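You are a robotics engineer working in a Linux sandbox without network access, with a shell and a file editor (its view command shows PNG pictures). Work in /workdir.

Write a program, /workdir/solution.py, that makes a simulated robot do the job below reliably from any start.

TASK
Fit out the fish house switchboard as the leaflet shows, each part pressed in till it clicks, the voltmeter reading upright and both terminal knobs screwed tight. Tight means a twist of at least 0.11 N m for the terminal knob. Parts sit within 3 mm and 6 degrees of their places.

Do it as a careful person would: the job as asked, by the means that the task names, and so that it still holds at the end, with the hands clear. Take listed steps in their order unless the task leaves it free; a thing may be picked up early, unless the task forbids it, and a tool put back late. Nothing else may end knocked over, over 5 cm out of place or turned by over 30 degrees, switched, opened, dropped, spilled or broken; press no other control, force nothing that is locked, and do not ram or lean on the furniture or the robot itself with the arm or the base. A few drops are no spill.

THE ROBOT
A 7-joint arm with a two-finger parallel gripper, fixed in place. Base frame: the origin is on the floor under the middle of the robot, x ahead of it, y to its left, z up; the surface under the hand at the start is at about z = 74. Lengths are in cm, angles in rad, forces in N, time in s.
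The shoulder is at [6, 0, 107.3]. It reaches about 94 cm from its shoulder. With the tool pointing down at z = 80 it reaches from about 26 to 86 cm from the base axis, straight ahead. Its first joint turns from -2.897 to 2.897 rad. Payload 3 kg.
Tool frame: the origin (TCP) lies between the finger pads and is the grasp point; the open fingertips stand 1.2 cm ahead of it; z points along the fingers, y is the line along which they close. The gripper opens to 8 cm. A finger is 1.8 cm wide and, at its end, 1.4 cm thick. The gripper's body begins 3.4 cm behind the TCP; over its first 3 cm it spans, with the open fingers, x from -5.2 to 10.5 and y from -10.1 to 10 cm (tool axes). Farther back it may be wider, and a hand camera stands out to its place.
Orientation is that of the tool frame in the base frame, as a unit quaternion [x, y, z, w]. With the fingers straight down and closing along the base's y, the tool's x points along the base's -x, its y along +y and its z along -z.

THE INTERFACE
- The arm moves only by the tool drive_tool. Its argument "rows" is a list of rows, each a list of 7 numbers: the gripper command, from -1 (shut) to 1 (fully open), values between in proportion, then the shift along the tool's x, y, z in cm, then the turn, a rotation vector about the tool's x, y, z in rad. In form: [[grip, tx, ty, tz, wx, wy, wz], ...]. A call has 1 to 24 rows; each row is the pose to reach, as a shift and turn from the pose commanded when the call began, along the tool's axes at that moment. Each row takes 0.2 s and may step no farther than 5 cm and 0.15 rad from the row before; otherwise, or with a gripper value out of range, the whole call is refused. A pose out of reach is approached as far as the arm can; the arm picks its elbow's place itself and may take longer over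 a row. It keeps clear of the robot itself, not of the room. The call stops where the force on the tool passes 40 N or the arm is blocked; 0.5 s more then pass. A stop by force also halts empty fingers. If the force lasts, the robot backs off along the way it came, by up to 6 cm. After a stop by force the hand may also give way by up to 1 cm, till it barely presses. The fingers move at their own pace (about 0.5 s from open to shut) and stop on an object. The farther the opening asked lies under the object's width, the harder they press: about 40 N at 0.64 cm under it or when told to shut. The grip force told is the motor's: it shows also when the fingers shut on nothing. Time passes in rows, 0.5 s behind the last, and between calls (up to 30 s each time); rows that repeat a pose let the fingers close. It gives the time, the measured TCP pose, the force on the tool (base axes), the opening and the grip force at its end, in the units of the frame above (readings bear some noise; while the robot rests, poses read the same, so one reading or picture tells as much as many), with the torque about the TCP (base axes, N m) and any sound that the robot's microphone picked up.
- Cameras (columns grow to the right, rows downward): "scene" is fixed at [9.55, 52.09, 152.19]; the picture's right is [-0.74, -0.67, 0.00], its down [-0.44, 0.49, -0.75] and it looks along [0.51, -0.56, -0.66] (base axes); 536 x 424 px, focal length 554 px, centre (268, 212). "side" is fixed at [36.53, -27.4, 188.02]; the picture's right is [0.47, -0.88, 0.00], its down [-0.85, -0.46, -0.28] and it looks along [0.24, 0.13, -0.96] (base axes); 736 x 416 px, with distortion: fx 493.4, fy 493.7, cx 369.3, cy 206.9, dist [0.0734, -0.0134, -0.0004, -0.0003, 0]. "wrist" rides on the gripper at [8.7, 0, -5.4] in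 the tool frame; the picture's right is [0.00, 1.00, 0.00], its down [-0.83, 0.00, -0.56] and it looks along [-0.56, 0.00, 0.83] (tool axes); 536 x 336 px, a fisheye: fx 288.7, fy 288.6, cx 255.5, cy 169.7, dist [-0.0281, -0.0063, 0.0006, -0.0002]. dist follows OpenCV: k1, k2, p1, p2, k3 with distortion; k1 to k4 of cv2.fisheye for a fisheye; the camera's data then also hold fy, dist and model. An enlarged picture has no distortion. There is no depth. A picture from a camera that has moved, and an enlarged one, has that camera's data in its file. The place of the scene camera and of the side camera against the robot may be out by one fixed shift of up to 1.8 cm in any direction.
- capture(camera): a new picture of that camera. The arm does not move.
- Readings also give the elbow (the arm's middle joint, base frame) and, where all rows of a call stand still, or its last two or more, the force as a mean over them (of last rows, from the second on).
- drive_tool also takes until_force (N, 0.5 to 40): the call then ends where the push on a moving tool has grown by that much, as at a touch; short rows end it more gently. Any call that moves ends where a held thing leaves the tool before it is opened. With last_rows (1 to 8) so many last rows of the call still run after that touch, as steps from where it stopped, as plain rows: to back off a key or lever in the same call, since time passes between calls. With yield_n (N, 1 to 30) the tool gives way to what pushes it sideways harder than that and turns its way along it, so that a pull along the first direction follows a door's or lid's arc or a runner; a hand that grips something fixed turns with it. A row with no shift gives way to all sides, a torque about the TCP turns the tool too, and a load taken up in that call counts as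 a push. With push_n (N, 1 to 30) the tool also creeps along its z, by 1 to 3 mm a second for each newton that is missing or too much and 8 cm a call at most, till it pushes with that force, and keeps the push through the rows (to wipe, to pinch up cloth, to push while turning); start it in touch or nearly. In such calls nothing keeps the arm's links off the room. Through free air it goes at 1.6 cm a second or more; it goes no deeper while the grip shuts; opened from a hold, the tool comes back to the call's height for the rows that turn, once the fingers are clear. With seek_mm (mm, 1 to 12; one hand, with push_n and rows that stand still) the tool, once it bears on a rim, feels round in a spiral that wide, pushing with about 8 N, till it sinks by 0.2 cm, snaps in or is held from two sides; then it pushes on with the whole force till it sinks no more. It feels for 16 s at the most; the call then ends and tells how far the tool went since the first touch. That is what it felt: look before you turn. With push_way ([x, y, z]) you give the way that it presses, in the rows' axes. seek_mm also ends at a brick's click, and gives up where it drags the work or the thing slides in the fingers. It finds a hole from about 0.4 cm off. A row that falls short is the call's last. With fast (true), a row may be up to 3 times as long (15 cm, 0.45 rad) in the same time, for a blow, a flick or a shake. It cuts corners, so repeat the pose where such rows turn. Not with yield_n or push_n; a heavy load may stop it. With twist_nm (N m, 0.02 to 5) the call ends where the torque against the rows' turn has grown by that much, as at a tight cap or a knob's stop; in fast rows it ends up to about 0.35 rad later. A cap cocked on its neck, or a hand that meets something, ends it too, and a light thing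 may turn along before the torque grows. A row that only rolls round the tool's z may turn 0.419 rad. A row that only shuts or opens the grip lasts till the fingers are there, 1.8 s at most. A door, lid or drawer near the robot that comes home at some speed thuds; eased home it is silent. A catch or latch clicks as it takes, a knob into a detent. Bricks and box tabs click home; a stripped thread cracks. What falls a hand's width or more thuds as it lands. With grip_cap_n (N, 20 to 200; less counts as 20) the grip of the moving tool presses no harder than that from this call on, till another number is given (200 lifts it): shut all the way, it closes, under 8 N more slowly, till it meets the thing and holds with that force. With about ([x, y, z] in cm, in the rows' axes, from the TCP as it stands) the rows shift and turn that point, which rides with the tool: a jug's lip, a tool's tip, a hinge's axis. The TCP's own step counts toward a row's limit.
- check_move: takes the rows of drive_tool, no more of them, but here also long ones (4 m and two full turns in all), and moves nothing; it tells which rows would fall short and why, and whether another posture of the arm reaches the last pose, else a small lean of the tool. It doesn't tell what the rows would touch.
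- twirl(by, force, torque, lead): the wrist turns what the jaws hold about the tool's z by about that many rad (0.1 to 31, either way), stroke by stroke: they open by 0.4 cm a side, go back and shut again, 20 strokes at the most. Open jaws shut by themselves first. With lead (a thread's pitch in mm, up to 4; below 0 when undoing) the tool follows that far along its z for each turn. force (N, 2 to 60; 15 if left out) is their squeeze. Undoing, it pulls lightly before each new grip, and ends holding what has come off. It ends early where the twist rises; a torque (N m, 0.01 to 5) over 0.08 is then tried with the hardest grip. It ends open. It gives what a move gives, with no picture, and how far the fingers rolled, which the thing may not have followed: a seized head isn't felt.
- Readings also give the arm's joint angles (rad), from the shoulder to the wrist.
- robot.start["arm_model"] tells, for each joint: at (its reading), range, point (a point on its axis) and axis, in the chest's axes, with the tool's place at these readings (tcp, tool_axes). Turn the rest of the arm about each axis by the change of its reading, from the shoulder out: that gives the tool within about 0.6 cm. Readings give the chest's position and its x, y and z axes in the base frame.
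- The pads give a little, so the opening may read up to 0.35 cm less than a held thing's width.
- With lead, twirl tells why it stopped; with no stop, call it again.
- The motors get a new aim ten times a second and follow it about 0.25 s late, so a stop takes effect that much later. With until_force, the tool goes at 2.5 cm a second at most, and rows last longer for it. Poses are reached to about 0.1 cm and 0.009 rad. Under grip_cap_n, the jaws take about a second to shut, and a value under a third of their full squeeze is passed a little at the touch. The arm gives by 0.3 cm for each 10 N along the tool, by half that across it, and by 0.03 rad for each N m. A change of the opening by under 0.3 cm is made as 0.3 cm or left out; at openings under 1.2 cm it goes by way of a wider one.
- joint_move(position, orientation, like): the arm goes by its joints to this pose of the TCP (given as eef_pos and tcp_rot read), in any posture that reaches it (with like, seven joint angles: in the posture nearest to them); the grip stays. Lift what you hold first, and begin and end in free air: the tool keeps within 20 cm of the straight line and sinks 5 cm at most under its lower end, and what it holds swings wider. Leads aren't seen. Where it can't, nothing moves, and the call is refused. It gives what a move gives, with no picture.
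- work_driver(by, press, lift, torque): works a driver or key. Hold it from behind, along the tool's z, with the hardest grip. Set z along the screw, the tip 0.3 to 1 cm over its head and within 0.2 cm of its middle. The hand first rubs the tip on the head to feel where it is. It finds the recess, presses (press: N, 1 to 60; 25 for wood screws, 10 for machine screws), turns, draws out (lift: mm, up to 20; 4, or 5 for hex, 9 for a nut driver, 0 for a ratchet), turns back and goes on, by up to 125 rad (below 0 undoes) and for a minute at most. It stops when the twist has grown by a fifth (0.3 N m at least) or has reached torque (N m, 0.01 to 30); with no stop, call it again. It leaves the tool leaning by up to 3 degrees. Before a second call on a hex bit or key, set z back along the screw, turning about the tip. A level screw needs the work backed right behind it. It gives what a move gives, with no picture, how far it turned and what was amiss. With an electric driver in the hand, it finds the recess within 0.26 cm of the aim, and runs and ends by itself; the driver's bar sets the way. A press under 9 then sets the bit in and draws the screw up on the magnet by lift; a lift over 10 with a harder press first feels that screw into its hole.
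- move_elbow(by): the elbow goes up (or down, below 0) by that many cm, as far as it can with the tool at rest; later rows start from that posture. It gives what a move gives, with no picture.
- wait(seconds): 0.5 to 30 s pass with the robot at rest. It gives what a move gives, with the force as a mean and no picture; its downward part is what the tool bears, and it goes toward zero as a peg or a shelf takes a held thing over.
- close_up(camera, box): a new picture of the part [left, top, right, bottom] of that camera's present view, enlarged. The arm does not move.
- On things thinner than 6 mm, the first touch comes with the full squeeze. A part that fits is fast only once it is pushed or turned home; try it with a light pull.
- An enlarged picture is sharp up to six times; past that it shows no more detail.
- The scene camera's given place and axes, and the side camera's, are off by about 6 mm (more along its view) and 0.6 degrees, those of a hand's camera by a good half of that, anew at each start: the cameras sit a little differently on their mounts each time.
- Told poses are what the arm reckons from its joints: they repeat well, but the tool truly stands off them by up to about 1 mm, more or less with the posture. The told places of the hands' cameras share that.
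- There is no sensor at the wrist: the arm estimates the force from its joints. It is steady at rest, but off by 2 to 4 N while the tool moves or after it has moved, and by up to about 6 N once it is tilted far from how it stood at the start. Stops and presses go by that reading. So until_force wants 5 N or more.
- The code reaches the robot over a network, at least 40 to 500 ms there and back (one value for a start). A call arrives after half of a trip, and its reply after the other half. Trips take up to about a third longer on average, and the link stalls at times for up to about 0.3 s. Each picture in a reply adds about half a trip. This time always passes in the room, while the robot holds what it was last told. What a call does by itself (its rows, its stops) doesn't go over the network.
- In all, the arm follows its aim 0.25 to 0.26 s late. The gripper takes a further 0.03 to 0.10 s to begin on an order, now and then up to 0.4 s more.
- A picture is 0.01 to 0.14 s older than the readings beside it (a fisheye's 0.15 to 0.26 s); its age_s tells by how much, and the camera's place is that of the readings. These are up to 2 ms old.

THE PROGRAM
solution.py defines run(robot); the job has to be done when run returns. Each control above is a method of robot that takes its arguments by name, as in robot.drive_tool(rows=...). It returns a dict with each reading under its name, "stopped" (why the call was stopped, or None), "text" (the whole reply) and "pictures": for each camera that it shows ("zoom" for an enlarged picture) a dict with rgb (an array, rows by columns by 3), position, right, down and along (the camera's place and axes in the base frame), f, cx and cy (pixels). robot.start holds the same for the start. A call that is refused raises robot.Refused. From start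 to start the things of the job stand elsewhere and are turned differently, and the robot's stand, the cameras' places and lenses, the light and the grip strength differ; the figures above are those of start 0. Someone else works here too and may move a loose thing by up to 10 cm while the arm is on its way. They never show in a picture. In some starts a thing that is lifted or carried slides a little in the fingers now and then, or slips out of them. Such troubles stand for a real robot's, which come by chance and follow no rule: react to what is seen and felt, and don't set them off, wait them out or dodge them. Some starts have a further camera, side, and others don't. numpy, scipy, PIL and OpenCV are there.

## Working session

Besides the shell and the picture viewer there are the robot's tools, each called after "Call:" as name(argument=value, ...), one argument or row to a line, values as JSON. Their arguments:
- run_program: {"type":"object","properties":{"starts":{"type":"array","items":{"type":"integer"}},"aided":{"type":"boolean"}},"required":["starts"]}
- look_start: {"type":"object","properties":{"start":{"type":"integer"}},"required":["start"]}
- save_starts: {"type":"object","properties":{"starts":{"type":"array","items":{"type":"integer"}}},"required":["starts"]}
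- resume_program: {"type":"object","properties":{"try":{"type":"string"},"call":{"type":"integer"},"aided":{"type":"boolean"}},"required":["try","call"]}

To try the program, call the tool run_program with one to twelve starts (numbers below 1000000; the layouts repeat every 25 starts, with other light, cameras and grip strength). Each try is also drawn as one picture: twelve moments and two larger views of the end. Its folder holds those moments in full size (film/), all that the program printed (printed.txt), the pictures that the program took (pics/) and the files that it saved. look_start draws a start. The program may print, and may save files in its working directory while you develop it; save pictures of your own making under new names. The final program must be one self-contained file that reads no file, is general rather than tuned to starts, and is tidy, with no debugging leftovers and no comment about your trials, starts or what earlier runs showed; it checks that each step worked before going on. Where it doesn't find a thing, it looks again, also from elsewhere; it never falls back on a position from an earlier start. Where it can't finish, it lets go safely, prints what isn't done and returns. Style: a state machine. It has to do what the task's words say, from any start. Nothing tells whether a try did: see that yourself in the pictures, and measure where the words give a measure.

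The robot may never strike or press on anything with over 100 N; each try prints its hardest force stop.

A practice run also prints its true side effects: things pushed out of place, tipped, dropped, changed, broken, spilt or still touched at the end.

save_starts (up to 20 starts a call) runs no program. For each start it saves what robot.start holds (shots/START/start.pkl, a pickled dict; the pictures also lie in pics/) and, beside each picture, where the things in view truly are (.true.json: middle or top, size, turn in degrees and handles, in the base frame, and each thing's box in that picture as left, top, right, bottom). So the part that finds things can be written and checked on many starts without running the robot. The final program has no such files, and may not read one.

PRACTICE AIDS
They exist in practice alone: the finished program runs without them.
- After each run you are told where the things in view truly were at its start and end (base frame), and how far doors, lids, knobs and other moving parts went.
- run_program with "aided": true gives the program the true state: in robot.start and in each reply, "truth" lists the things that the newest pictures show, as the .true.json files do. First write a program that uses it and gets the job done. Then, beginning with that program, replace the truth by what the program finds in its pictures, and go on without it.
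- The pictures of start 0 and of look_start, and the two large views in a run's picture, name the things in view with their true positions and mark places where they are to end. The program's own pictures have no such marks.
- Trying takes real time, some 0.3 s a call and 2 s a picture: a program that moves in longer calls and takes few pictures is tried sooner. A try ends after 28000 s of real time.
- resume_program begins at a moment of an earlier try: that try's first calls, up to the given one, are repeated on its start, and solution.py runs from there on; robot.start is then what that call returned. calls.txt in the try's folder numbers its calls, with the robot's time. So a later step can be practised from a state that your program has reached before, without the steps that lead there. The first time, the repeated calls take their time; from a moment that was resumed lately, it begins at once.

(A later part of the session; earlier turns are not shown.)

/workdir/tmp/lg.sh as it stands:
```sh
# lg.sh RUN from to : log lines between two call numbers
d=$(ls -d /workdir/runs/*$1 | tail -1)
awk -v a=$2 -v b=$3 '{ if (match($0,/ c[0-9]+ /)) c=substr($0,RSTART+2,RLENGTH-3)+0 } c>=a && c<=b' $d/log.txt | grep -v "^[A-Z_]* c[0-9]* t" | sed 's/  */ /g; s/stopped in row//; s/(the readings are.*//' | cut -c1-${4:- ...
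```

Call:
run_program(
  starts=[100,101,102,103,104,105,106,107,108,109,110,111],
)

```text
start 100: the program ran to its end; ended at 1493 s after 874 calls; force stops 1, the hardest at 40 N; side effects: none; picture: runs/040_start100/film.png
truly, at the start (base frame, cm): flat fuse middle [78.1, -4.2, 74.2], turned -166.0 degrees; flat fuse middle [48.3, -33.3, 74.2], turned 114.0 degrees; flat fuse middle [45.8, -25.9, 74.2], turned 135.0 degrees; flat fuse middle [60.9, -29.1, 74.2], turned -113.0 degrees; flat fuse middle [36.9, -34.1, 74.2], turned 130.0 degrees; flat fuse middle [43.3, -31.7, 74.2], turned 55.0 degrees; fuse cover middle [75.9, -32.7, 75.2], turned -67.0 degrees; cube relay middle [46.9, 8.7, 75.4], turned -149.0 degrees; cube relay middle [78.0, 18.3, 75.4], turned 0.0 degrees; rocker switch middle [46.2, -0.1, 75.2], turned -107.0 degrees; rocker switch middle [68.6, 14.0, 75.2], turned 137.0 degrees; rocker switch middle [51.8, -26.7, 75.2], turned 37.0 degrees; voltmeter middle [79.3, 3.4, 75.8], turned 41.0 degrees; usb charger middle [59.8, 25.5, 75.8], turned -153.0 degrees; power outlet middle [59.8, 5.4, 75.8], turned -8.0 degrees; dome lamp middle [87.9, 25.1, 75.7], turned -157.0 degrees
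truly, at the end (base frame, cm): flat fuse middle [63.6, -20.1, 79.9], turned 90.0 degrees; flat fuse middle [58.4, -20.1, 79.9], turned 90.0 degrees; flat fuse middle [58.4, -22.5, 79.9], turned 90.0 degrees; flat fuse middle [61.0, -22.6, 79.9], turned 90.0 degrees; flat fuse middle [63.6, -22.6, 79.9], turned 90.0 degrees; flat fuse middle [61.0, -20.1, 79.9], turned 90.0 degrees; fuse cover middle [61.0, -21.3, 80.0], turned -90.0 degrees; cube relay middle [64.0, -0.5, 80.3], turned 90.0 degrees; cube relay middle [64.0, -6.2, 80.3], turned -90.0 degrees; rocker switch middle [58.0, -0.5, 78.1], turned -90.0 degrees; rocker switch middle [58.0, -6.2, 78.1], turned 90.0 degrees; rocker switch middle [58.0, -11.9, 78.1], turned 90.0 degrees; voltmeter middle [69.8, -0.5, 77.7], turned -89.0 degrees; usb charger middle [69.8, -6.2, 77.7], turned -90.0 degrees; power outlet middle [69.8, -11.9, 77.7], turned -10.0 degrees; dome lamp middle [64.0, -11.9, 78.2], turned 119.0 degrees
3[1]2[2]3[3]3[4]3[5]3[6]2[7]2[8]1[9]1[10]1[11]1[12]3[13]3[14]3[15]3[16]2[17]2[18]
calls 872 pics 98 t 1493.0 cpu 65 real 1421

start 101: the program ran to its end; ended at 1723 s after 994 calls; force stops 0; side effects: none; picture: runs/040_start101/film.png
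truly, at the start (base frame, cm): flat fuse middle [60.1, -34.9, 74.2], turned 24.0 degrees; flat fuse middle [67.1, -10.4, 74.2], turned -131.0 degrees; flat fuse middle [47.9, -9.9, 74.2], turned -61.0 degrees; flat fuse middle [76.5, -1.5, 74.2], turned 57.0 degrees; flat fuse middle [48.1, 6.5, 74.2], turned -35.0 degrees; flat fuse middle [74.1, -13.4, 74.2], turned -121.0 degrees; fuse cover middle [46.0, -1.8, 75.2], turned 21.0 degrees; cube relay middle [35.5, 27.1, 75.4], turned -123.0 degrees; cube relay middle [48.6, 11.4, 75.4], turned 24.0 degrees; rocker switch middle [73.1, 47.9, 75.2], turned -75.0 degrees; rocker switch middle [73.0, 30.0, 75.2], turned 4.0 degrees; rocker switch middle [48.5, 17.0, 75.2], turned 9.0 degrees; voltmeter middle [80.3, 39.6, 75.8], turned 154.0 degrees; usb charger middle [42.8, 35.1, 75.8], turned 167.0 degrees; power outlet middle [52.6, 32.0, 75.8], turned -92.0 degrees; dome lamp middle [76.7, 10.1, 75.7], turned 99.0 degrees
truly, at the end (base frame, cm): flat fuse middle [63.6, -0.1, 79.9], turned -90.0 degrees; flat fuse middle [63.6, -2.6, 79.9], turned -90.0 degrees; flat fuse middle [61.0, 0.0, 79.9], turned 90.0 degrees; flat fuse middle [61.0, -2.6, 79.9], turned -90.0 degrees; flat fuse middle [58.4, 0.0, 79.9], turned -90.0 degrees; flat fuse middle [58.4, -2.6, 79.9], turned -90.0 degrees; fuse cover middle [61.0, -1.3, 80.0], turned 90.0 degrees; cube relay middle [64.0, 19.5, 80.4], turned -90.0 degrees; cube relay middle [64.0, 13.8, 80.3], turned -90.0 degrees; rocker switch middle [58.0, 19.5, 78.1], turned -90.0 degrees; rocker switch middle [58.0, 13.8, 78.1], turned -90.0 degrees; rocker switch middle [58.0, 8.1, 78.1], turned -90.0 degrees; voltmeter middle [69.8, 19.5, 77.7], turned -90.0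 degrees; usb charger middle [69.8, 13.8, 77.7], turned 90.0 degrees; power outlet middle [69.8, 8.1, 77.7], turned -130.0 degrees; dome lamp middle [64.0, 8.1, 78.2], turned 81.0 degrees
APPROACH>SURVEY@59 3[1]3[2]3CARRY>RECOVER@232 RECOVER>SURVEY@232 2[3]3[4]3[5]3[6]2[7]1[8]2[9]2[10]1[11]1[12]3[13]2CARRY>RECOVER@745 RECOVER>SURVEY@745 1[14]3[15]3[16]3[17]3[18]
calls 994 pics 116 t 1722.6 cpu 78 real 1635

start 102: the program ran to its end; ended at 1833 s after 971 calls; force stops 0; side effects: none; picture: runs/040_start102/film.png
truly, at the start (base frame, cm): flat fuse middle [85.0, -4.1, 74.2], turned -128.0 degrees; flat fuse middle [52.6, -22.1, 74.2], turned -172.0 degrees; flat fuse middle [55.1, 3.3, 74.2], turned 25.0 degrees; flat fuse middle [48.2, 18.7, 74.2], turned -32.0 degrees; flat fuse middle [67.0, -3.7, 74.2], turned 177.0 degrees; flat fuse middle [75.9, -3.8, 74.2], turned 106.0 degrees; fuse cover middle [48.3, -9.4, 75.2], turned -145.0 degrees; cube relay middle [69.8, 44.3, 75.4], turned -81.0 degrees; cube relay middle [52.2, 58.1, 75.4], turned 179.0 degrees; rocker switch middle [82.8, 27.7, 75.2], turned -97.0 degrees; rocker switch middle [58.4, 51.1, 75.2], turned -42.0 degrees; rocker switch middle [63.0, 38.1, 75.2], turned -162.0 degrees; voltmeter middle [78.7, 44.1, 75.8], turned -150.0 degrees; usb charger middle [47.4, 49.7, 75.8], turned 56.0 degrees; power outlet middle [53.6, 24.6, 75.8], turned 39.0 degrees; dome lamp middle [72.3, 59.6, 75.7], turned -11.0 degrees
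truly, at the end (base frame, cm): flat fuse middle [66.0, 7.5, 79.9], turned -90.0 degrees; flat fuse middle [63.4, 10.0, 80.0], turned -90.0 degrees; flat fuse middle [63.4, 7.5, 79.9], turned -90.0 degrees; flat fuse middle [68.6, 10.0, 80.0], turned -90.0 degrees; flat fuse middle [68.6, 7.5, 79.9], turned -90.0 degrees; flat fuse middle [66.0, 9.9, 79.9], turned -90.0 degrees; fuse cover middle [66.0, 8.7, 80.0], turned -90.0 degrees; cube relay middle [69.0, 23.8, 80.3], turned -90.0 degrees; cube relay middle [69.0, 29.5, 80.3], turned 90.0 degrees; rocker switch middle [63.0, 29.5, 78.1], turned -90.0 degrees; rocker switch middle [63.0, 23.8, 78.1], turned -90.0 degrees; rocker switch middle [63.0, 18.1, 78.1], turned 90.0 degrees; voltmeter middle [74.8, 29.5, 77.7], turned -90.0 degrees; usb charger middle [74.8, 23.8, 77.7], turned 90.0 degrees; power outlet middle [74.8, 18.1, 77.7], turned 40.0 degrees; dome lamp middle [69.0, 18.1, 78.2], turned -28.0 degrees
3[1]GRASP>SURVEY@118 3[2]4[3]3[4]3[5]4[6]2[7]1[8]1[9]2[10]1[11]1[12]3[13]3[14]3[15]3[16]2[17]3[18]
calls 971 pics 109 t 1832.5 cpu 73 real 1636

start 103: the program ran to its end; ended at 1487 s after 891 calls; force stops 0; side effects: none; picture: runs/040_start103/film.png
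truly, at the start (base frame, cm): flat fuse middle [44.6, 15.8, 74.2], turned -53.0 degrees; flat fuse middle [47.7, 4.5, 74.2], turned -30.0 degrees; flat fuse middle [57.8, -24.4, 74.2], turned 110.0 degrees; flat fuse middle [65.5, -6.8, 74.2], turned 154.0 degrees; flat fuse middle [40.7, -18.6, 74.2], turned -145.0 degrees; flat fuse middle [47.7, -4.9, 74.2], turned -39.0 degrees; fuse cover middle [75.8, -9.4, 75.2], turned 28.0 degrees; cube relay middle [57.5, 42.4, 75.4], turned 125.0 degrees; cube relay middle [84.6, 42.7, 75.4], turned 59.0 degrees; rocker switch middle [46.2, 25.7, 75.2], turned -23.0 degrees; rocker switch middle [38.0, 38.9, 75.2], turned 8.0 degrees; rocker switch middle [52.6, 34.1, 75.2], turned -162.0 degrees; voltmeter middle [36.1, 29.9, 75.8], turned 119.0 degrees; usb charger middle [38.8, 21.1, 75.8], turned 52.0 degrees; power outlet middle [54.4, 53.2, 75.8], turned -46.0 degrees; dome lamp middle [77.0, 18.0, 75.7], turned -144.0 degrees
truly, at the end (base frame, cm): flat fuse middle [61.0, 2.5, 79.9], turned -90.0 degrees; flat fuse middle [63.6, 2.4, 79.9], turned -90.0 degrees; flat fuse middle [61.0, 5.0, 79.9], turned -90.0 degrees; flat fuse middle [63.6, 4.9, 79.9], turned -90.0 degrees; flat fuse middle [58.4, 4.9, 79.9], turned -90.0 degrees; flat fuse middle [58.4, 2.5, 79.9], turned -90.0 degrees; fuse cover middle [61.0, 3.7, 80.0], turned 90.0 degrees; cube relay middle [64.0, 24.5, 80.3], turned 90.0 degrees; cube relay middle [64.0, 18.8, 80.3], turned -90.0 degrees; rocker switch middle [58.0, 24.5, 78.1], turned -90.0 degrees; rocker switch middle [58.0, 18.8, 78.1], turned -90.0 degrees; rocker switch middle [58.0, 13.1, 78.1], turned 90.0 degrees; voltmeter middle [69.8, 24.5, 77.7], turned -90.0 degrees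; usb charger middle [69.8, 18.8, 77.7], turned 90.0 degrees; power outlet middle [69.8, 13.1, 77.7], turned -90.0 degrees; dome lamp middle [64.0, 13.1, 78.2], turned 146.0 degrees
4[1]2[2]3[3]3[4]3[5]3[6]1[7]1[8]1[9]2[10]2[11]1[12]3[13]2[14]3[15]2[16]3[17]3[18]
calls 891 pics 101 t 1486.5 cpu 66 real 1432

start 104: the program ran to its end; ended at 1410 s after 890 calls; force stops 1, the hardest at 40 N; side effects: none; picture: runs/040_start104/film.png
truly, at the start (base frame, cm): flat fuse middle [29.6, -31.2, 74.2], turned -52.0 degrees; flat fuse middle [45.5, -25.8, 74.2], turned 58.0 degrees; flat fuse middle [22.3, -40.5, 74.2], turned -61.0 degrees; flat fuse middle [46.6, -21.5, 74.2], turned 146.0 degrees; flat fuse middle [42.3, -34.4, 74.2], turned 67.0 degrees; flat fuse middle [36.8, -22.7, 74.2], turned -28.0 degrees; fuse cover middle [27.0, -55.5, 75.2], turned 149.0 degrees; cube relay middle [50.4, -16.9, 75.4], turned -81.0 degrees; cube relay middle [83.0, -23.7, 75.4], turned -135.0 degrees; rocker switch middle [78.5, -2.5, 75.2], turned -144.0 degrees; rocker switch middle [79.9, -16.4, 75.2], turned 41.0 degrees; rocker switch middle [75.4, 13.2, 75.2], turned 170.0 degrees; voltmeter middle [64.0, -2.6, 75.8], turned -135.0 degrees; usb charger middle [88.7, -2.4, 75.8], turned -177.0 degrees; power outlet middle [54.4, -6.3, 75.8], turned -156.0 degrees; dome lamp middle [74.5, -10.8, 75.7], turned -103.0 degrees
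truly, at the end (base frame, cm): flat fuse middle [52.0, -34.3, 79.9], turned -135.0 degrees; flat fuse middle [53.8, -36.2, 79.9], turned -135.0 degrees; flat fuse middle [50.1, -32.5, 79.9], turned -135.0 degrees; flat fuse middle [55.6, -34.4, 79.9], turned -135.0 degrees; flat fuse middle [51.9, -30.7, 79.9], turned -135.0 degrees; flat fuse middle [53.7, -32.6, 80.0], turned -135.0 degrees; fuse cover middle [52.8, -33.5, 80.0], turned -135.0 degrees; cube relay middle [69.6, -20.9, 80.3], turned -135.0 degrees; cube relay middle [65.6, -24.9, 80.3], turned -135.0 degrees; rocker switch middle [65.4, -16.7, 78.1], turned -135.0 degrees; rocker switch middle [61.4, -20.7, 78.1], turned 45.0 degrees; rocker switch middle [57.4, -24.7, 78.1], turned 45.0 degrees; voltmeter middle [73.7, -25.0, 77.7], turned -135.0 degrees; usb charger middle [69.7, -29.0, 77.7], turned -135.0 degrees; power outlet middle [65.7, -33.0, 77.7], turned 155.0 degrees; dome lamp middle [61.6, -28.9, 78.2], turned -145.0 degrees
3[1]3[2]2[3]3[4]4[5]2[6]1[7]1[8]2[9]1[10]2[11]1[12]3[13]2[14]3[15]3[16]3[17]2[18]
calls 890 pics 99 t 1409.9 cpu 68 real 1382

start 105: the program ran to its end; ended at 1390 s after 891 calls; force stops 0; side effects: none; picture: runs/040_start105/film.png
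truly, at the start (base frame, cm): flat fuse middle [42.8, 8.6, 74.2], turned -144.0 degrees; flat fuse middle [56.6, -22.3, 74.2], turned 134.0 degrees; flat fuse middle [43.9, 17.5, 74.2], turned -9.0 degrees; flat fuse middle [41.0, -8.6, 74.2], turned 129.0 degrees; flat fuse middle [88.6, -14.6, 74.2], turned 159.0 degrees; flat fuse middle [65.8, -25.5, 74.2], turned -11.0 degrees; fuse cover middle [76.2, -1.4, 75.2], turned 114.0 degrees; cube relay middle [71.4, 49.3, 75.4], turned 89.0 degrees; cube relay middle [38.8, 37.8, 75.4], turned 8.0 degrees; rocker switch middle [47.4, 36.0, 75.2], turned -74.0 degrees; rocker switch middle [46.2, 49.0, 75.2], turned 17.0 degrees; rocker switch middle [48.0, 58.2, 75.2], turned 165.0 degrees; voltmeter middle [48.6, 26.1, 75.8], turned -6.0 degrees; usb charger middle [61.6, 40.8, 75.8], turned -128.0 degrees; power outlet middle [73.3, 57.6, 75.8], turned 51.0 degrees; dome lamp middle [73.1, 43.1, 75.7], turned 127.0 degrees
truly, at the end (base frame, cm): flat fuse middle [63.6, 10.0, 79.9], turned -90.0 degrees; flat fuse middle [63.6, 7.5, 79.9], turned -90.0 degrees; flat fuse middle [61.0, 9.9, 79.9], turned -90.0 degrees; flat fuse middle [61.0, 7.5, 79.9], turned -90.0 degrees; flat fuse middle [58.4, 10.0, 79.9], turned -90.0 degrees; flat fuse middle [58.4, 7.5, 79.9], turned -90.0 degrees; fuse cover middle [61.0, 8.7, 80.0], turned 90.0 degrees; cube relay middle [64.0, 29.5, 80.3], turned 90.0 degrees; cube relay middle [64.0, 23.8, 80.3], turned -90.0 degrees; rocker switch middle [58.0, 29.5, 78.1], turned -90.0 degrees; rocker switch middle [58.0, 23.8, 78.1], turned -90.0 degrees; rocker switch middle [58.0, 18.1, 78.1], turned 90.0 degrees; voltmeter middle [69.8, 29.5, 77.7], turned -90.0 degrees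; usb charger middle [69.8, 23.8, 77.7], turned -90.0 degrees; power outlet middle [69.8, 18.1, 77.7], turned 7.0 degrees; dome lamp middle [64.0, 18.1, 78.2], turned 118.0 degrees
2[1]3[2]2[3]1SET_DOWN>RECOVER@213 RECOVER>SURVEY@213 3[4]3[5]3[6]2[7]1[8]2[9]1[10]1[11]2[12]3[13]2[14]3[15]2[16]3[17]2[18]
calls 891 pics 99 t 1390.0 cpu 63 real 1397

start 106: the program ran to its end; ended at 1644 s after 960 calls; force stops 1, the hardest at 40 N; side effects: none; picture: runs/040_start106/film.png
truly, at the start (base frame, cm): flat fuse middle [40.5, -0.6, 74.2], turned 164.0 degrees; flat fuse middle [50.4, 8.3, 74.2], turned -146.0 degrees; flat fuse middle [61.2, -32.0, 74.2], turned 96.0 degrees; flat fuse middle [76.9, -0.5, 74.2], turned 111.0 degrees; flat fuse middle [82.6, -23.8, 74.2], turned 150.0 degrees; flat fuse middle [41.7, 15.5, 74.2], turned -43.0 degrees; fuse cover middle [75.2, -12.1, 75.2], turned -143.0 degrees; cube relay middle [79.1, 7.0, 75.4], turned -157.0 degrees; cube relay middle [79.1, 16.2, 75.4], turned 179.0 degrees; rocker switch middle [48.4, 16.7, 75.2], turned -166.0 degrees; rocker switch middle [69.0, 45.3, 75.2], turned -163.0 degrees; rocker switch middle [49.1, 23.1, 75.2], turned -146.0 degrees; voltmeter middle [78.0, 46.9, 75.8], turned 42.0 degrees; usb charger middle [71.2, 29.1, 75.8], turned -83.0 degrees; power outlet middle [79.0, 23.9, 75.8], turned 105.0 degrees; dome lamp middle [54.4, 31.2, 75.7], turned 84.0 degrees
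truly, at the end (base frame, cm): flat fuse middle [61.0, -2.5, 79.9], turned -90.0 degrees; flat fuse middle [58.4, -0.1, 79.9], turned -90.0 degrees; flat fuse middle [61.0, 0.0, 79.9], turned -90.0 degrees; flat fuse middle [63.6, -0.1, 79.9], turned -90.0 degrees; flat fuse middle [63.6, -2.5, 79.9], turned -90.0 degrees; flat fuse middle [58.4, -2.5, 79.9], turned -90.0 degrees; fuse cover middle [61.0, -1.3, 80.0], turned -90.0 degrees; cube relay middle [64.0, 13.8, 80.3], turned 90.0 degrees; cube relay middle [64.0, 19.5, 80.4], turned 90.0 degrees; rocker switch middle [58.0, 19.5, 78.1], turned 90.0 degrees; rocker switch middle [58.0, 13.8, 78.1], turned 90.0 degrees; rocker switch middle [58.0, 8.1, 78.1], turned -90.0 degrees; voltmeter middle [69.8, 19.5, 77.7], turned -89.0 degrees; usb charger middle [69.8, 13.8, 77.7], turned -90.0 degrees; power outlet middle [69.8, 8.1, 77.7], turned 106.0 degrees; dome lamp middle [64.0, 8.1, 78.2], turned 33.0 degrees
APPROACH>SURVEY@60 3[1]3[2]3[3]3[4]3[5]3[6]1[7]2[8]2[9]2[10]1[11]1[12]3[13]3[14]3[15]3[16]3[17]3[18]
calls 960 pics 107 t 1644.0 cpu 69 real 1528

start 107: the program ran to its end; ended at 1492 s after 892 calls; force stops 2, the hardest at 40 N; side effects: none; picture: runs/040_start107/film.png
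truly, at the start (base frame, cm): flat fuse middle [75.9, -27.6, 74.2], turned 24.0 degrees; flat fuse middle [69.1, -25.5, 74.2], turned -154.0 degrees; flat fuse middle [43.0, -13.9, 74.2], turned 52.0 degrees; flat fuse middle [72.4, -44.9, 74.2], turned 47.0 degrees; flat fuse middle [75.6, -33.3, 74.2], turned 129.0 degrees; flat fuse middle [64.2, -25.1, 74.2], turned 130.0 degrees; fuse cover middle [44.2, -23.6, 75.2], turned 58.0 degrees; cube relay middle [51.4, -14.3, 75.4], turned -40.0 degrees; cube relay middle [72.2, 44.7, 75.4], turned 98.0 degrees; rocker switch middle [52.6, 24.8, 75.2], turned -126.0 degrees; rocker switch middle [44.9, 3.6, 75.2], turned -77.0 degrees; rocker switch middle [52.1, -4.3, 75.2], turned 140.0 degrees; voltmeter middle [59.0, 26.9, 75.8], turned -169.0 degrees; usb charger middle [43.1, 10.5, 75.8], turned -50.0 degrees; power outlet middle [73.9, 34.3, 75.8], turned -78.0 degrees; dome lamp middle [36.5, 29.0, 75.7], turned -123.0 degrees
truly, at the end (base frame, cm): flat fuse middle [63.6, -10.1, 79.9], turned -90.0 degrees; flat fuse middle [58.4, -10.1, 79.9], turned -90.0 degrees; flat fuse middle [58.4, -12.6, 79.9], turned -90.0 degrees; flat fuse middle [61.0, -12.6, 79.9], turned -90.0 degrees; flat fuse middle [63.6, -12.6, 79.9], turned -90.0 degrees; flat fuse middle [61.0, -10.1, 79.9], turned -90.0 degrees; fuse cover middle [61.0, -11.3, 80.0], turned 90.0 degrees; cube relay middle [64.0, 3.8, 80.3], turned -90.0 degrees; cube relay middle [64.0, 9.5, 80.3], turned 90.0 degrees; rocker switch middle [58.0, 9.5, 78.1], turned -90.0 degrees; rocker switch middle [58.0, 3.8, 78.1], turned -90.0 degrees; rocker switch middle [58.0, -1.9, 78.1], turned 90.0 degrees; voltmeter middle [69.8, 9.5, 77.7],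 turned -90.0 degrees; usb charger middle [69.8, 3.8, 77.7], turned -90.0 degrees; power outlet middle [69.8, -1.9, 77.7], turned -121.0 degrees; dome lamp middle [64.0, -1.9, 78.2], turned 126.0 degrees
3[1]3[2]3[3]3[4]3[5]GRASP>SURVEY@370 3[6]2[7]1[8]1[9]1[10]2[11]1[12]2[13]2[14]3[15]2[16]2[17]3[18]
calls 891 pics 106 t 1492.3 cpu 74 real 1474

start 108: the program ran to its end; ended at 1541 s after 873 calls; force stops 1, the hardest at 52 N; side effects: none; picture: runs/040_start108/film.png
truly, at the start (base frame, cm): flat fuse middle [37.1, -8.9, 74.2], turned 153.0 degrees; flat fuse middle [87.8, -24.7, 74.2], turned -71.0 degrees; flat fuse middle [78.4, -22.0, 74.2], turned -170.0 degrees; flat fuse middle [39.5, -0.8, 74.2], turned -3.0 degrees; flat fuse middle [48.0, 0.4, 74.2], turned 9.0 degrees; flat fuse middle [48.9, 13.3, 74.2], turned -118.0 degrees; fuse cover middle [68.9, -26.7, 75.2], turned 14.0 degrees; cube relay middle [54.1, 32.5, 75.4], turned -100.0 degrees; cube relay middle [77.8, 48.6, 75.4], turned 107.0 degrees; rocker switch middle [74.4, 36.9, 75.2], turned -105.0 degrees; rocker switch middle [35.2, 38.5, 75.2], turned -48.0 degrees; rocker switch middle [46.1, 19.0, 75.2], turned 140.0 degrees; voltmeter middle [84.2, 30.3, 75.8], turned 150.0 degrees; usb charger middle [42.4, 32.1, 75.8], turned -177.0 degrees; power outlet middle [65.9, 42.5, 75.8], turned 81.0 degrees; dome lamp middle [78.4, 21.8, 75.7], turned 106.0 degrees
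truly, at the end (base frame, cm): flat fuse middle [63.6, -0.1, 79.9], turned -90.0 degrees; flat fuse middle [63.6, -2.6, 79.9], turned -90.0 degrees; flat fuse middle [61.0, -0.1, 79.9], turned -90.0 degrees; flat fuse middle [61.0, -2.6, 79.9], turned -90.0 degrees; flat fuse middle [58.4, -0.1, 79.9], turned -90.0 degrees; flat fuse middle [58.4, -2.6, 79.9], turned -90.0 degrees; fuse cover middle [61.0, -1.3, 80.0], turned 90.0 degrees; cube relay middle [64.0, 19.5, 80.3], turned -90.0 degrees; cube relay middle [64.0, 13.8, 80.3], turned 90.0 degrees; rocker switch middle [58.0, 19.5, 78.1], turned -90.0 degrees; rocker switch middle [58.0, 13.8, 78.1], turned -90.0 degrees; rocker switch middle [58.0, 8.1, 78.1], turned 90.0 degrees; voltmeter middle [69.8, 19.5, 77.7], turned -90.0 degrees; usb charger middle [69.8, 13.8, 77.7], turned 90.0 degrees; power outlet middle [69.8, 8.1, 77.6], turned 40.0 degrees; dome lamp middle [64.0, 8.1, 78.2], turned 94.0 degrees
3[1]3[2]3[3]2[4]3[5]3[6]1[7]2[8]1[9]2[10]1[11]1[12]3[13]2[14]3[15]3[16]2[17]3[18]
calls 873 pics 98 t 1540.9 cpu 62 real 1512

start 109: the program ran to its end; ended at 1588 s after 880 calls; force stops 1, the hardest at 40 N; side effects: none; picture: runs/040_start109/film.png
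truly, at the start (base frame, cm): flat fuse middle [62.8, -53.7, 74.2], turned 152.0 degrees; flat fuse middle [68.8, -43.7, 74.2], turned 54.0 degrees; flat fuse middle [52.7, -27.9, 74.2], turned -154.0 degrees; flat fuse middle [42.1, -41.1, 74.2], turned -105.0 degrees; flat fuse middle [39.9, -17.1, 74.2], turned -85.0 degrees; flat fuse middle [80.9, -10.4, 74.2], turned 145.0 degrees; fuse cover middle [76.9, -37.6, 75.2], turned -36.0 degrees; cube relay middle [56.0, 10.2, 75.4], turned -104.0 degrees; cube relay middle [80.5, 23.7, 75.4], turned -77.0 degrees; rocker switch middle [53.3, 23.7, 75.2], turned 140.0 degrees; rocker switch middle [40.0, -6.1, 75.2], turned -115.0 degrees; rocker switch middle [44.0, -11.9, 75.2], turned 117.0 degrees; voltmeter middle [50.4, 14.1, 75.8], turned 75.0 degrees; usb charger middle [68.8, 8.4, 75.8], turned 109.0 degrees; power outlet middle [49.7, -2.3, 75.8], turned 63.0 degrees; dome lamp middle [63.6, 18.7, 75.7], turned -145.0 degrees
truly, at the end (base frame, cm): flat fuse middle [61.0, -22.6, 79.9], turned 90.0 degrees; flat fuse middle [58.4, -20.1, 79.9], turned 90.0 degrees; flat fuse middle [61.0, -20.1, 79.9], turned 90.0 degrees; flat fuse middle [63.6, -20.1, 79.9], turned 90.0 degrees; flat fuse middle [63.6, -22.6, 79.9], turned 90.0 degrees; flat fuse middle [58.4, -22.6, 79.9], turned 90.0 degrees; fuse cover middle [61.0, -21.3, 80.0], turned -90.0 degrees; cube relay middle [56.0, 10.2, 75.4], turned -104.0 degrees; cube relay middle [80.5, 23.7, 75.4], turned -77.0 degrees; rocker switch middle [53.3, 23.7, 75.2], turned 140.0 degrees; rocker switch middle [40.0, -6.1, 75.2], turned -115.0 degrees; rocker switch middle [44.0, -11.9, 75.2], turned 117.0 degrees; voltmeter middle [69.8, -0.5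, 77.8], turned -101.0 degrees; usb charger middle [68.8, 8.4, 75.8], turned 109.0 degrees; power outlet middle [49.7, -2.3, 75.8], turned 63.0 degrees; dome lamp middle [63.6, 18.7, 75.7], turned -145.0 degrees
3[1]3[2]3[3]3[4]3[5]3[6]2[7]1[8]1[9]1RECOVER>SURVEY@514 APPROACH>SURVEY@605 APPROACH>SURVEY@720 CHOOSE>FINISH@876 NF . . . . . . . .
calls 877 pics 240 t 1587.5 cpu 156 real 1578

start 110: the program ran to its end; ended at 1583 s after 971 calls; force stops 0; side effects: none; picture: runs/040_start110/film.png
truly, at the start (base frame, cm): flat fuse middle [38.8, -43.9, 74.2], turned -127.0 degrees; flat fuse middle [60.9, -30.7, 74.2], turned 136.0 degrees; flat fuse middle [75.7, -38.6, 74.2], turned -53.0 degrees; flat fuse middle [69.5, -31.6, 74.2], turned 118.0 degrees; flat fuse middle [78.9, -45.8, 74.2], turned -25.0 degrees; flat fuse middle [45.6, -35.6, 74.2], turned 23.0 degrees; fuse cover middle [59.5, -54.0, 75.2], turned -40.0 degrees; cube relay middle [55.4, 17.2, 75.4], turned -40.0 degrees; cube relay middle [48.9, 2.6, 75.4], turned 116.0 degrees; rocker switch middle [55.5, 34.6, 75.2], turned -134.0 degrees; rocker switch middle [81.2, 21.3, 75.2], turned -165.0 degrees; rocker switch middle [70.7, 12.1, 75.2], turned 175.0 degrees; voltmeter middle [93.9, 13.0, 75.8], turned -149.0 degrees; usb charger middle [61.0, 27.9, 75.8], turned 160.0 degrees; power outlet middle [43.2, 12.6, 75.8], turned 86.0 degrees; dome lamp middle [76.6, -6.0, 75.7], turned 25.0 degrees
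truly, at the end (base frame, cm): flat fuse middle [63.6, -20.1, 79.9], turned 90.0 degrees; flat fuse middle [63.6, -22.6, 79.9], turned 90.0 degrees; flat fuse middle [61.0, -20.1, 79.9], turned 90.0 degrees; flat fuse middle [61.0, -22.6, 79.9], turned 90.0 degrees; flat fuse middle [58.4, -20.1, 79.9], turned 90.0 degrees; flat fuse middle [58.4, -22.6, 79.9], turned 90.0 degrees; fuse cover middle [61.0, -21.3, 80.0], turned -90.0 degrees; cube relay middle [64.0, -0.5, 80.3], turned -90.0 degrees; cube relay middle [64.0, -6.2, 80.3], turned 90.0 degrees; rocker switch middle [58.0, -0.5, 78.1], turned 90.0 degrees; rocker switch middle [58.0, -6.2, 78.1], turned 90.0 degrees; rocker switch middle [58.0, -11.9, 78.1], turned 90.0 degrees; voltmeter middle [69.8, -0.5, 77.7], turned -90.0 degrees; usb charger middle [69.8, -6.2, 77.7], turned 90.0 degrees; power outlet middle [69.8, -11.9, 77.7], turned 34.0 degrees; dome lamp middle [64.0, -11.9, 78.2], turned 29.0 degrees
3[1]3[2]2[3]3[4]3[5]3[6]1[7]2[8]APPROACH>SURVEY@490 2[9]2[10]1[11]2[12]4[13]2[14]3[15]2[16]3[17]3[18]
calls 971 pics 122 t 1582.5 cpu 76 real 1560

start 111: the program ran to its end; ended at 1568 s after 866 calls; force stops 1, the hardest at 40 N; side effects: none; picture: runs/040_start111/film.png
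truly, at the start (base frame, cm): flat fuse middle [77.4, -35.1, 74.2], turned 28.0 degrees; flat fuse middle [50.4, 4.8, 74.2], turned 2.0 degrees; flat fuse middle [48.9, 12.2, 74.2], turned -8.0 degrees; flat fuse middle [78.3, -1.6, 74.2], turned -136.0 degrees; flat fuse middle [49.4, -8.9, 74.2], turned 79.0 degrees; flat fuse middle [68.8, -20.9, 74.2], turned -15.0 degrees; fuse cover middle [66.5, -31.6, 75.2], turned 71.0 degrees; cube relay middle [55.9, 40.9, 75.4], turned -45.0 degrees; cube relay middle [60.0, 23.5, 75.4], turned -79.0 degrees; rocker switch middle [71.9, 41.4, 75.2], turned 165.0 degrees; rocker switch middle [66.0, 23.0, 75.2], turned 82.0 degrees; rocker switch middle [41.5, 14.8, 75.2], turned 76.0 degrees; voltmeter middle [87.3, 31.9, 75.8], turned -79.0 degrees; usb charger middle [77.9, 15.8, 75.8], turned -56.0 degrees; power outlet middle [77.2, 8.9, 75.8], turned -126.0 degrees; dome lamp middle [80.3, 30.2, 75.7], turned -22.0 degrees
truly, at the end (base frame, cm): flat fuse middle [63.6, -10.1, 79.9], turned 90.0 degrees; flat fuse middle [63.6, -12.6, 79.9], turned 90.0 degrees; flat fuse middle [58.4, -12.5, 79.9], turned 90.0 degrees; flat fuse middle [61.0, -12.6, 79.9], turned -90.0 degrees; flat fuse middle [58.4, -10.1, 79.9], turned 90.0 degrees; flat fuse middle [61.0, -10.0, 79.9], turned 90.0 degrees; fuse cover middle [61.0, -11.3, 80.0], turned 90.0 degrees; cube relay middle [64.0, 3.8, 80.3], turned -90.0 degrees; cube relay middle [64.0, 9.6, 80.3], turned -90.0 degrees; rocker switch middle [58.0, 9.5, 78.1], turned 90.0 degrees; rocker switch middle [58.0, 3.8, 78.1], turned 90.0 degrees; rocker switch middle [58.0, -1.9, 78.1], turned 90.0 degrees; voltmeter middle [69.8, 9.5, 77.7], turned -90.0 degrees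; usb charger middle [69.8, 3.8, 77.7], turned -90.0 degrees; power outlet middle [69.8, -1.9, 77.7], turned -124.0 degrees; dome lamp middle [64.0, -1.9, 78.2], turned -46.0 degrees
3[1]3[2]3[3]3[4]3[5]3[6]1[7]1[8]2[9]2[10]1[11]1[12]2[13]2[14]2[15]3[16]3[17]2[18]
calls 866 pics 107 t 1567.5 cpu 73 real 1464
```

```bash
cd /workdir; sh tmp/lg.sh 040_start109 496 522 260
```

```text
 c496 t1044 rows 1 at [ 70.18 -23.79 84.04] err [-0.06 -0.03 -0.01] 0.0 F [-0.8 -1.7 -0.8] w 3.25 
 >> 9 voltmeter [50.54 14.09 75.83] sl0 y75 -> board [69.89 -0.53 78.43] tilt 0 width 3.6
 c497 t1046 rows 1 at [ 70.23 -23.76 84.07] err [-0.01 0. 0.02] 0.0 F [-0.9 -0.4 -0.5] w 4.87 
 c498 t1049 swing at [50.49 14.1 82.51] err [-0.05 0.01 0.03] q [ 0.3 0.3 0. 2.5 -0. 0.4 -1.8] dq 0.03 w 4.87 
 c499 t1050 rows 1 at [50.5 14.1 80.5] err [-0.04 0.01 0.02] 0.2 F [-2.2 -1.5 -1.2] w 4.87 
 c501 look v69 [50.54 14.09 75.83] 3.9621941434419834
 look_again voltmeter [50.54 14.09 75.83] sl0 y75 -> voltmeter [50.56 14.07 75.84] sl0 y75 0.79
 c502 t1052 rows 1 at [50.6 14.05 80.51] err [ 0.05 -0.02 0.02] 0.1 F [-2.5 -2.2 -1. ] w 4.87 
 c503 t1054 rows 3u at [50.57 14.11 77.97] err [ 0.02 0.04 -0.02] 0.1 F [-2.4 -0.2 -0.9] w 4.87 
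 c504 t1056 rows 1 at [50.57 14.11 77.98] err [ 0.02 0.04 -0.01] 0.1 F [-2.3 -0.1 -0.9] w 3.46 
 c505 t1057 rows 2 at [50.46 14.06 83.86] err [-0.09 -0.01 0.02] 0.2 F [-0.9 -1.3 -0.1] w 3.46 
 c506 t1058 rows 1 at [50.52 14.06 85.79] err [-0.03 -0.01 -0.05] 0.1 F [-0.8 0. -1. ] w 3.46 
 c507 t1062 swing at [69.86 -0.55 85.81] err [-0.06 0. -0.03] q [ 0. 0.6 -0. 1.9 0. 0.7 0.8] dq 0.02 w 3.43 
 c508 t1063 rows 1 at [69.93 -0.59 84.39] err [ 0.01 -0.04 0.02] 0.1 F [-0.2 -0.3 -2.2] w 3.43 
 c510 look v70 [69.9 -0.53 81.23] 4.462194143441984
 in hand [-0.04 -0.01 0.07] [ 0.04 -0.19 11.81] 0.87
 board fit [ 0. 0.05 -0. ] 0.02 0.85 len 38 [ 64.1 -11.99 78.22]
 REFUSED drive_tool row 1 steps farther than a row can; nothing moved {'rows': [[-1.0, 0.06652306111531203, 0.04157186118136735, 1.6316404419466295, -0.0007614235252933729, 0.0032408346436155295, -0.20656968847739735], [-1.0, 0.06652306111531203, 0.04157186118
 c512 t1069 rows 13u at [69.89 -0.52 82.17] err [-0.02 0.07 3.95] 0.0 F [-2. 0.3 -0.6] w 3.43 STOP  7: the force on the tool changed by as much as was asked; the commanded pose now lies on the row's line, as far along as the tool got
 c513 t1070 rows 1 at [69.9 -0.52 82.16] err [ 0.01 0. -0.01] 0.0 F [-1.6 -0.3 -1.1] w 4.93 
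 c514 t1071 rows 1 at [69.88 -0.61 84.63] err [-0.01 -0.09 -0.04] 0.0 F [ 0.2 0.3 -0.9] w 4.93 
 c515 t1072 rows 1 at [69.92 -0.61 84.66] err [ 0.03 -0.09 -0.01] 0.0 F [-1. 0.1 -1.1] w 8.01 
 c516 t1074 swing at [72.66 -5.51 95.6 ] err [-0. 0.03 -0.04] q [-0.2 0.6 0. 1.4 0.3 1.4 0.8] dq 0.00 w 8.01 
 c518 look v71
 c519 t1077 swing at [71.3 -7.03 91.86] err [0.02 0.02 0.01] q [-0.2 0.7 -0. 1.5 0.3 1.3 0.7] dq 0.01 w 8.01 
 c521 look v72
 c522 look v73 [68.59 -2.03 78.23] 8
 recognise at [68.59 -2.03 78.23] -> None
```

```bash
cd /workdir && grep -h REFUSED runs/0[34]*/log.txt | cut -c1-150 | sed 's/[0-9.-]\+/N/g' | sort | uniq -c | sort -rn | head
```

```text
     17    REFUSED joint_move it found no way there; nothing moved {'position': [N, N, N], 'like': [N
      1    REFUSED drive_tool row N steps farther than a row can; nothing moved {'rows': [[N, N, N, N,
```

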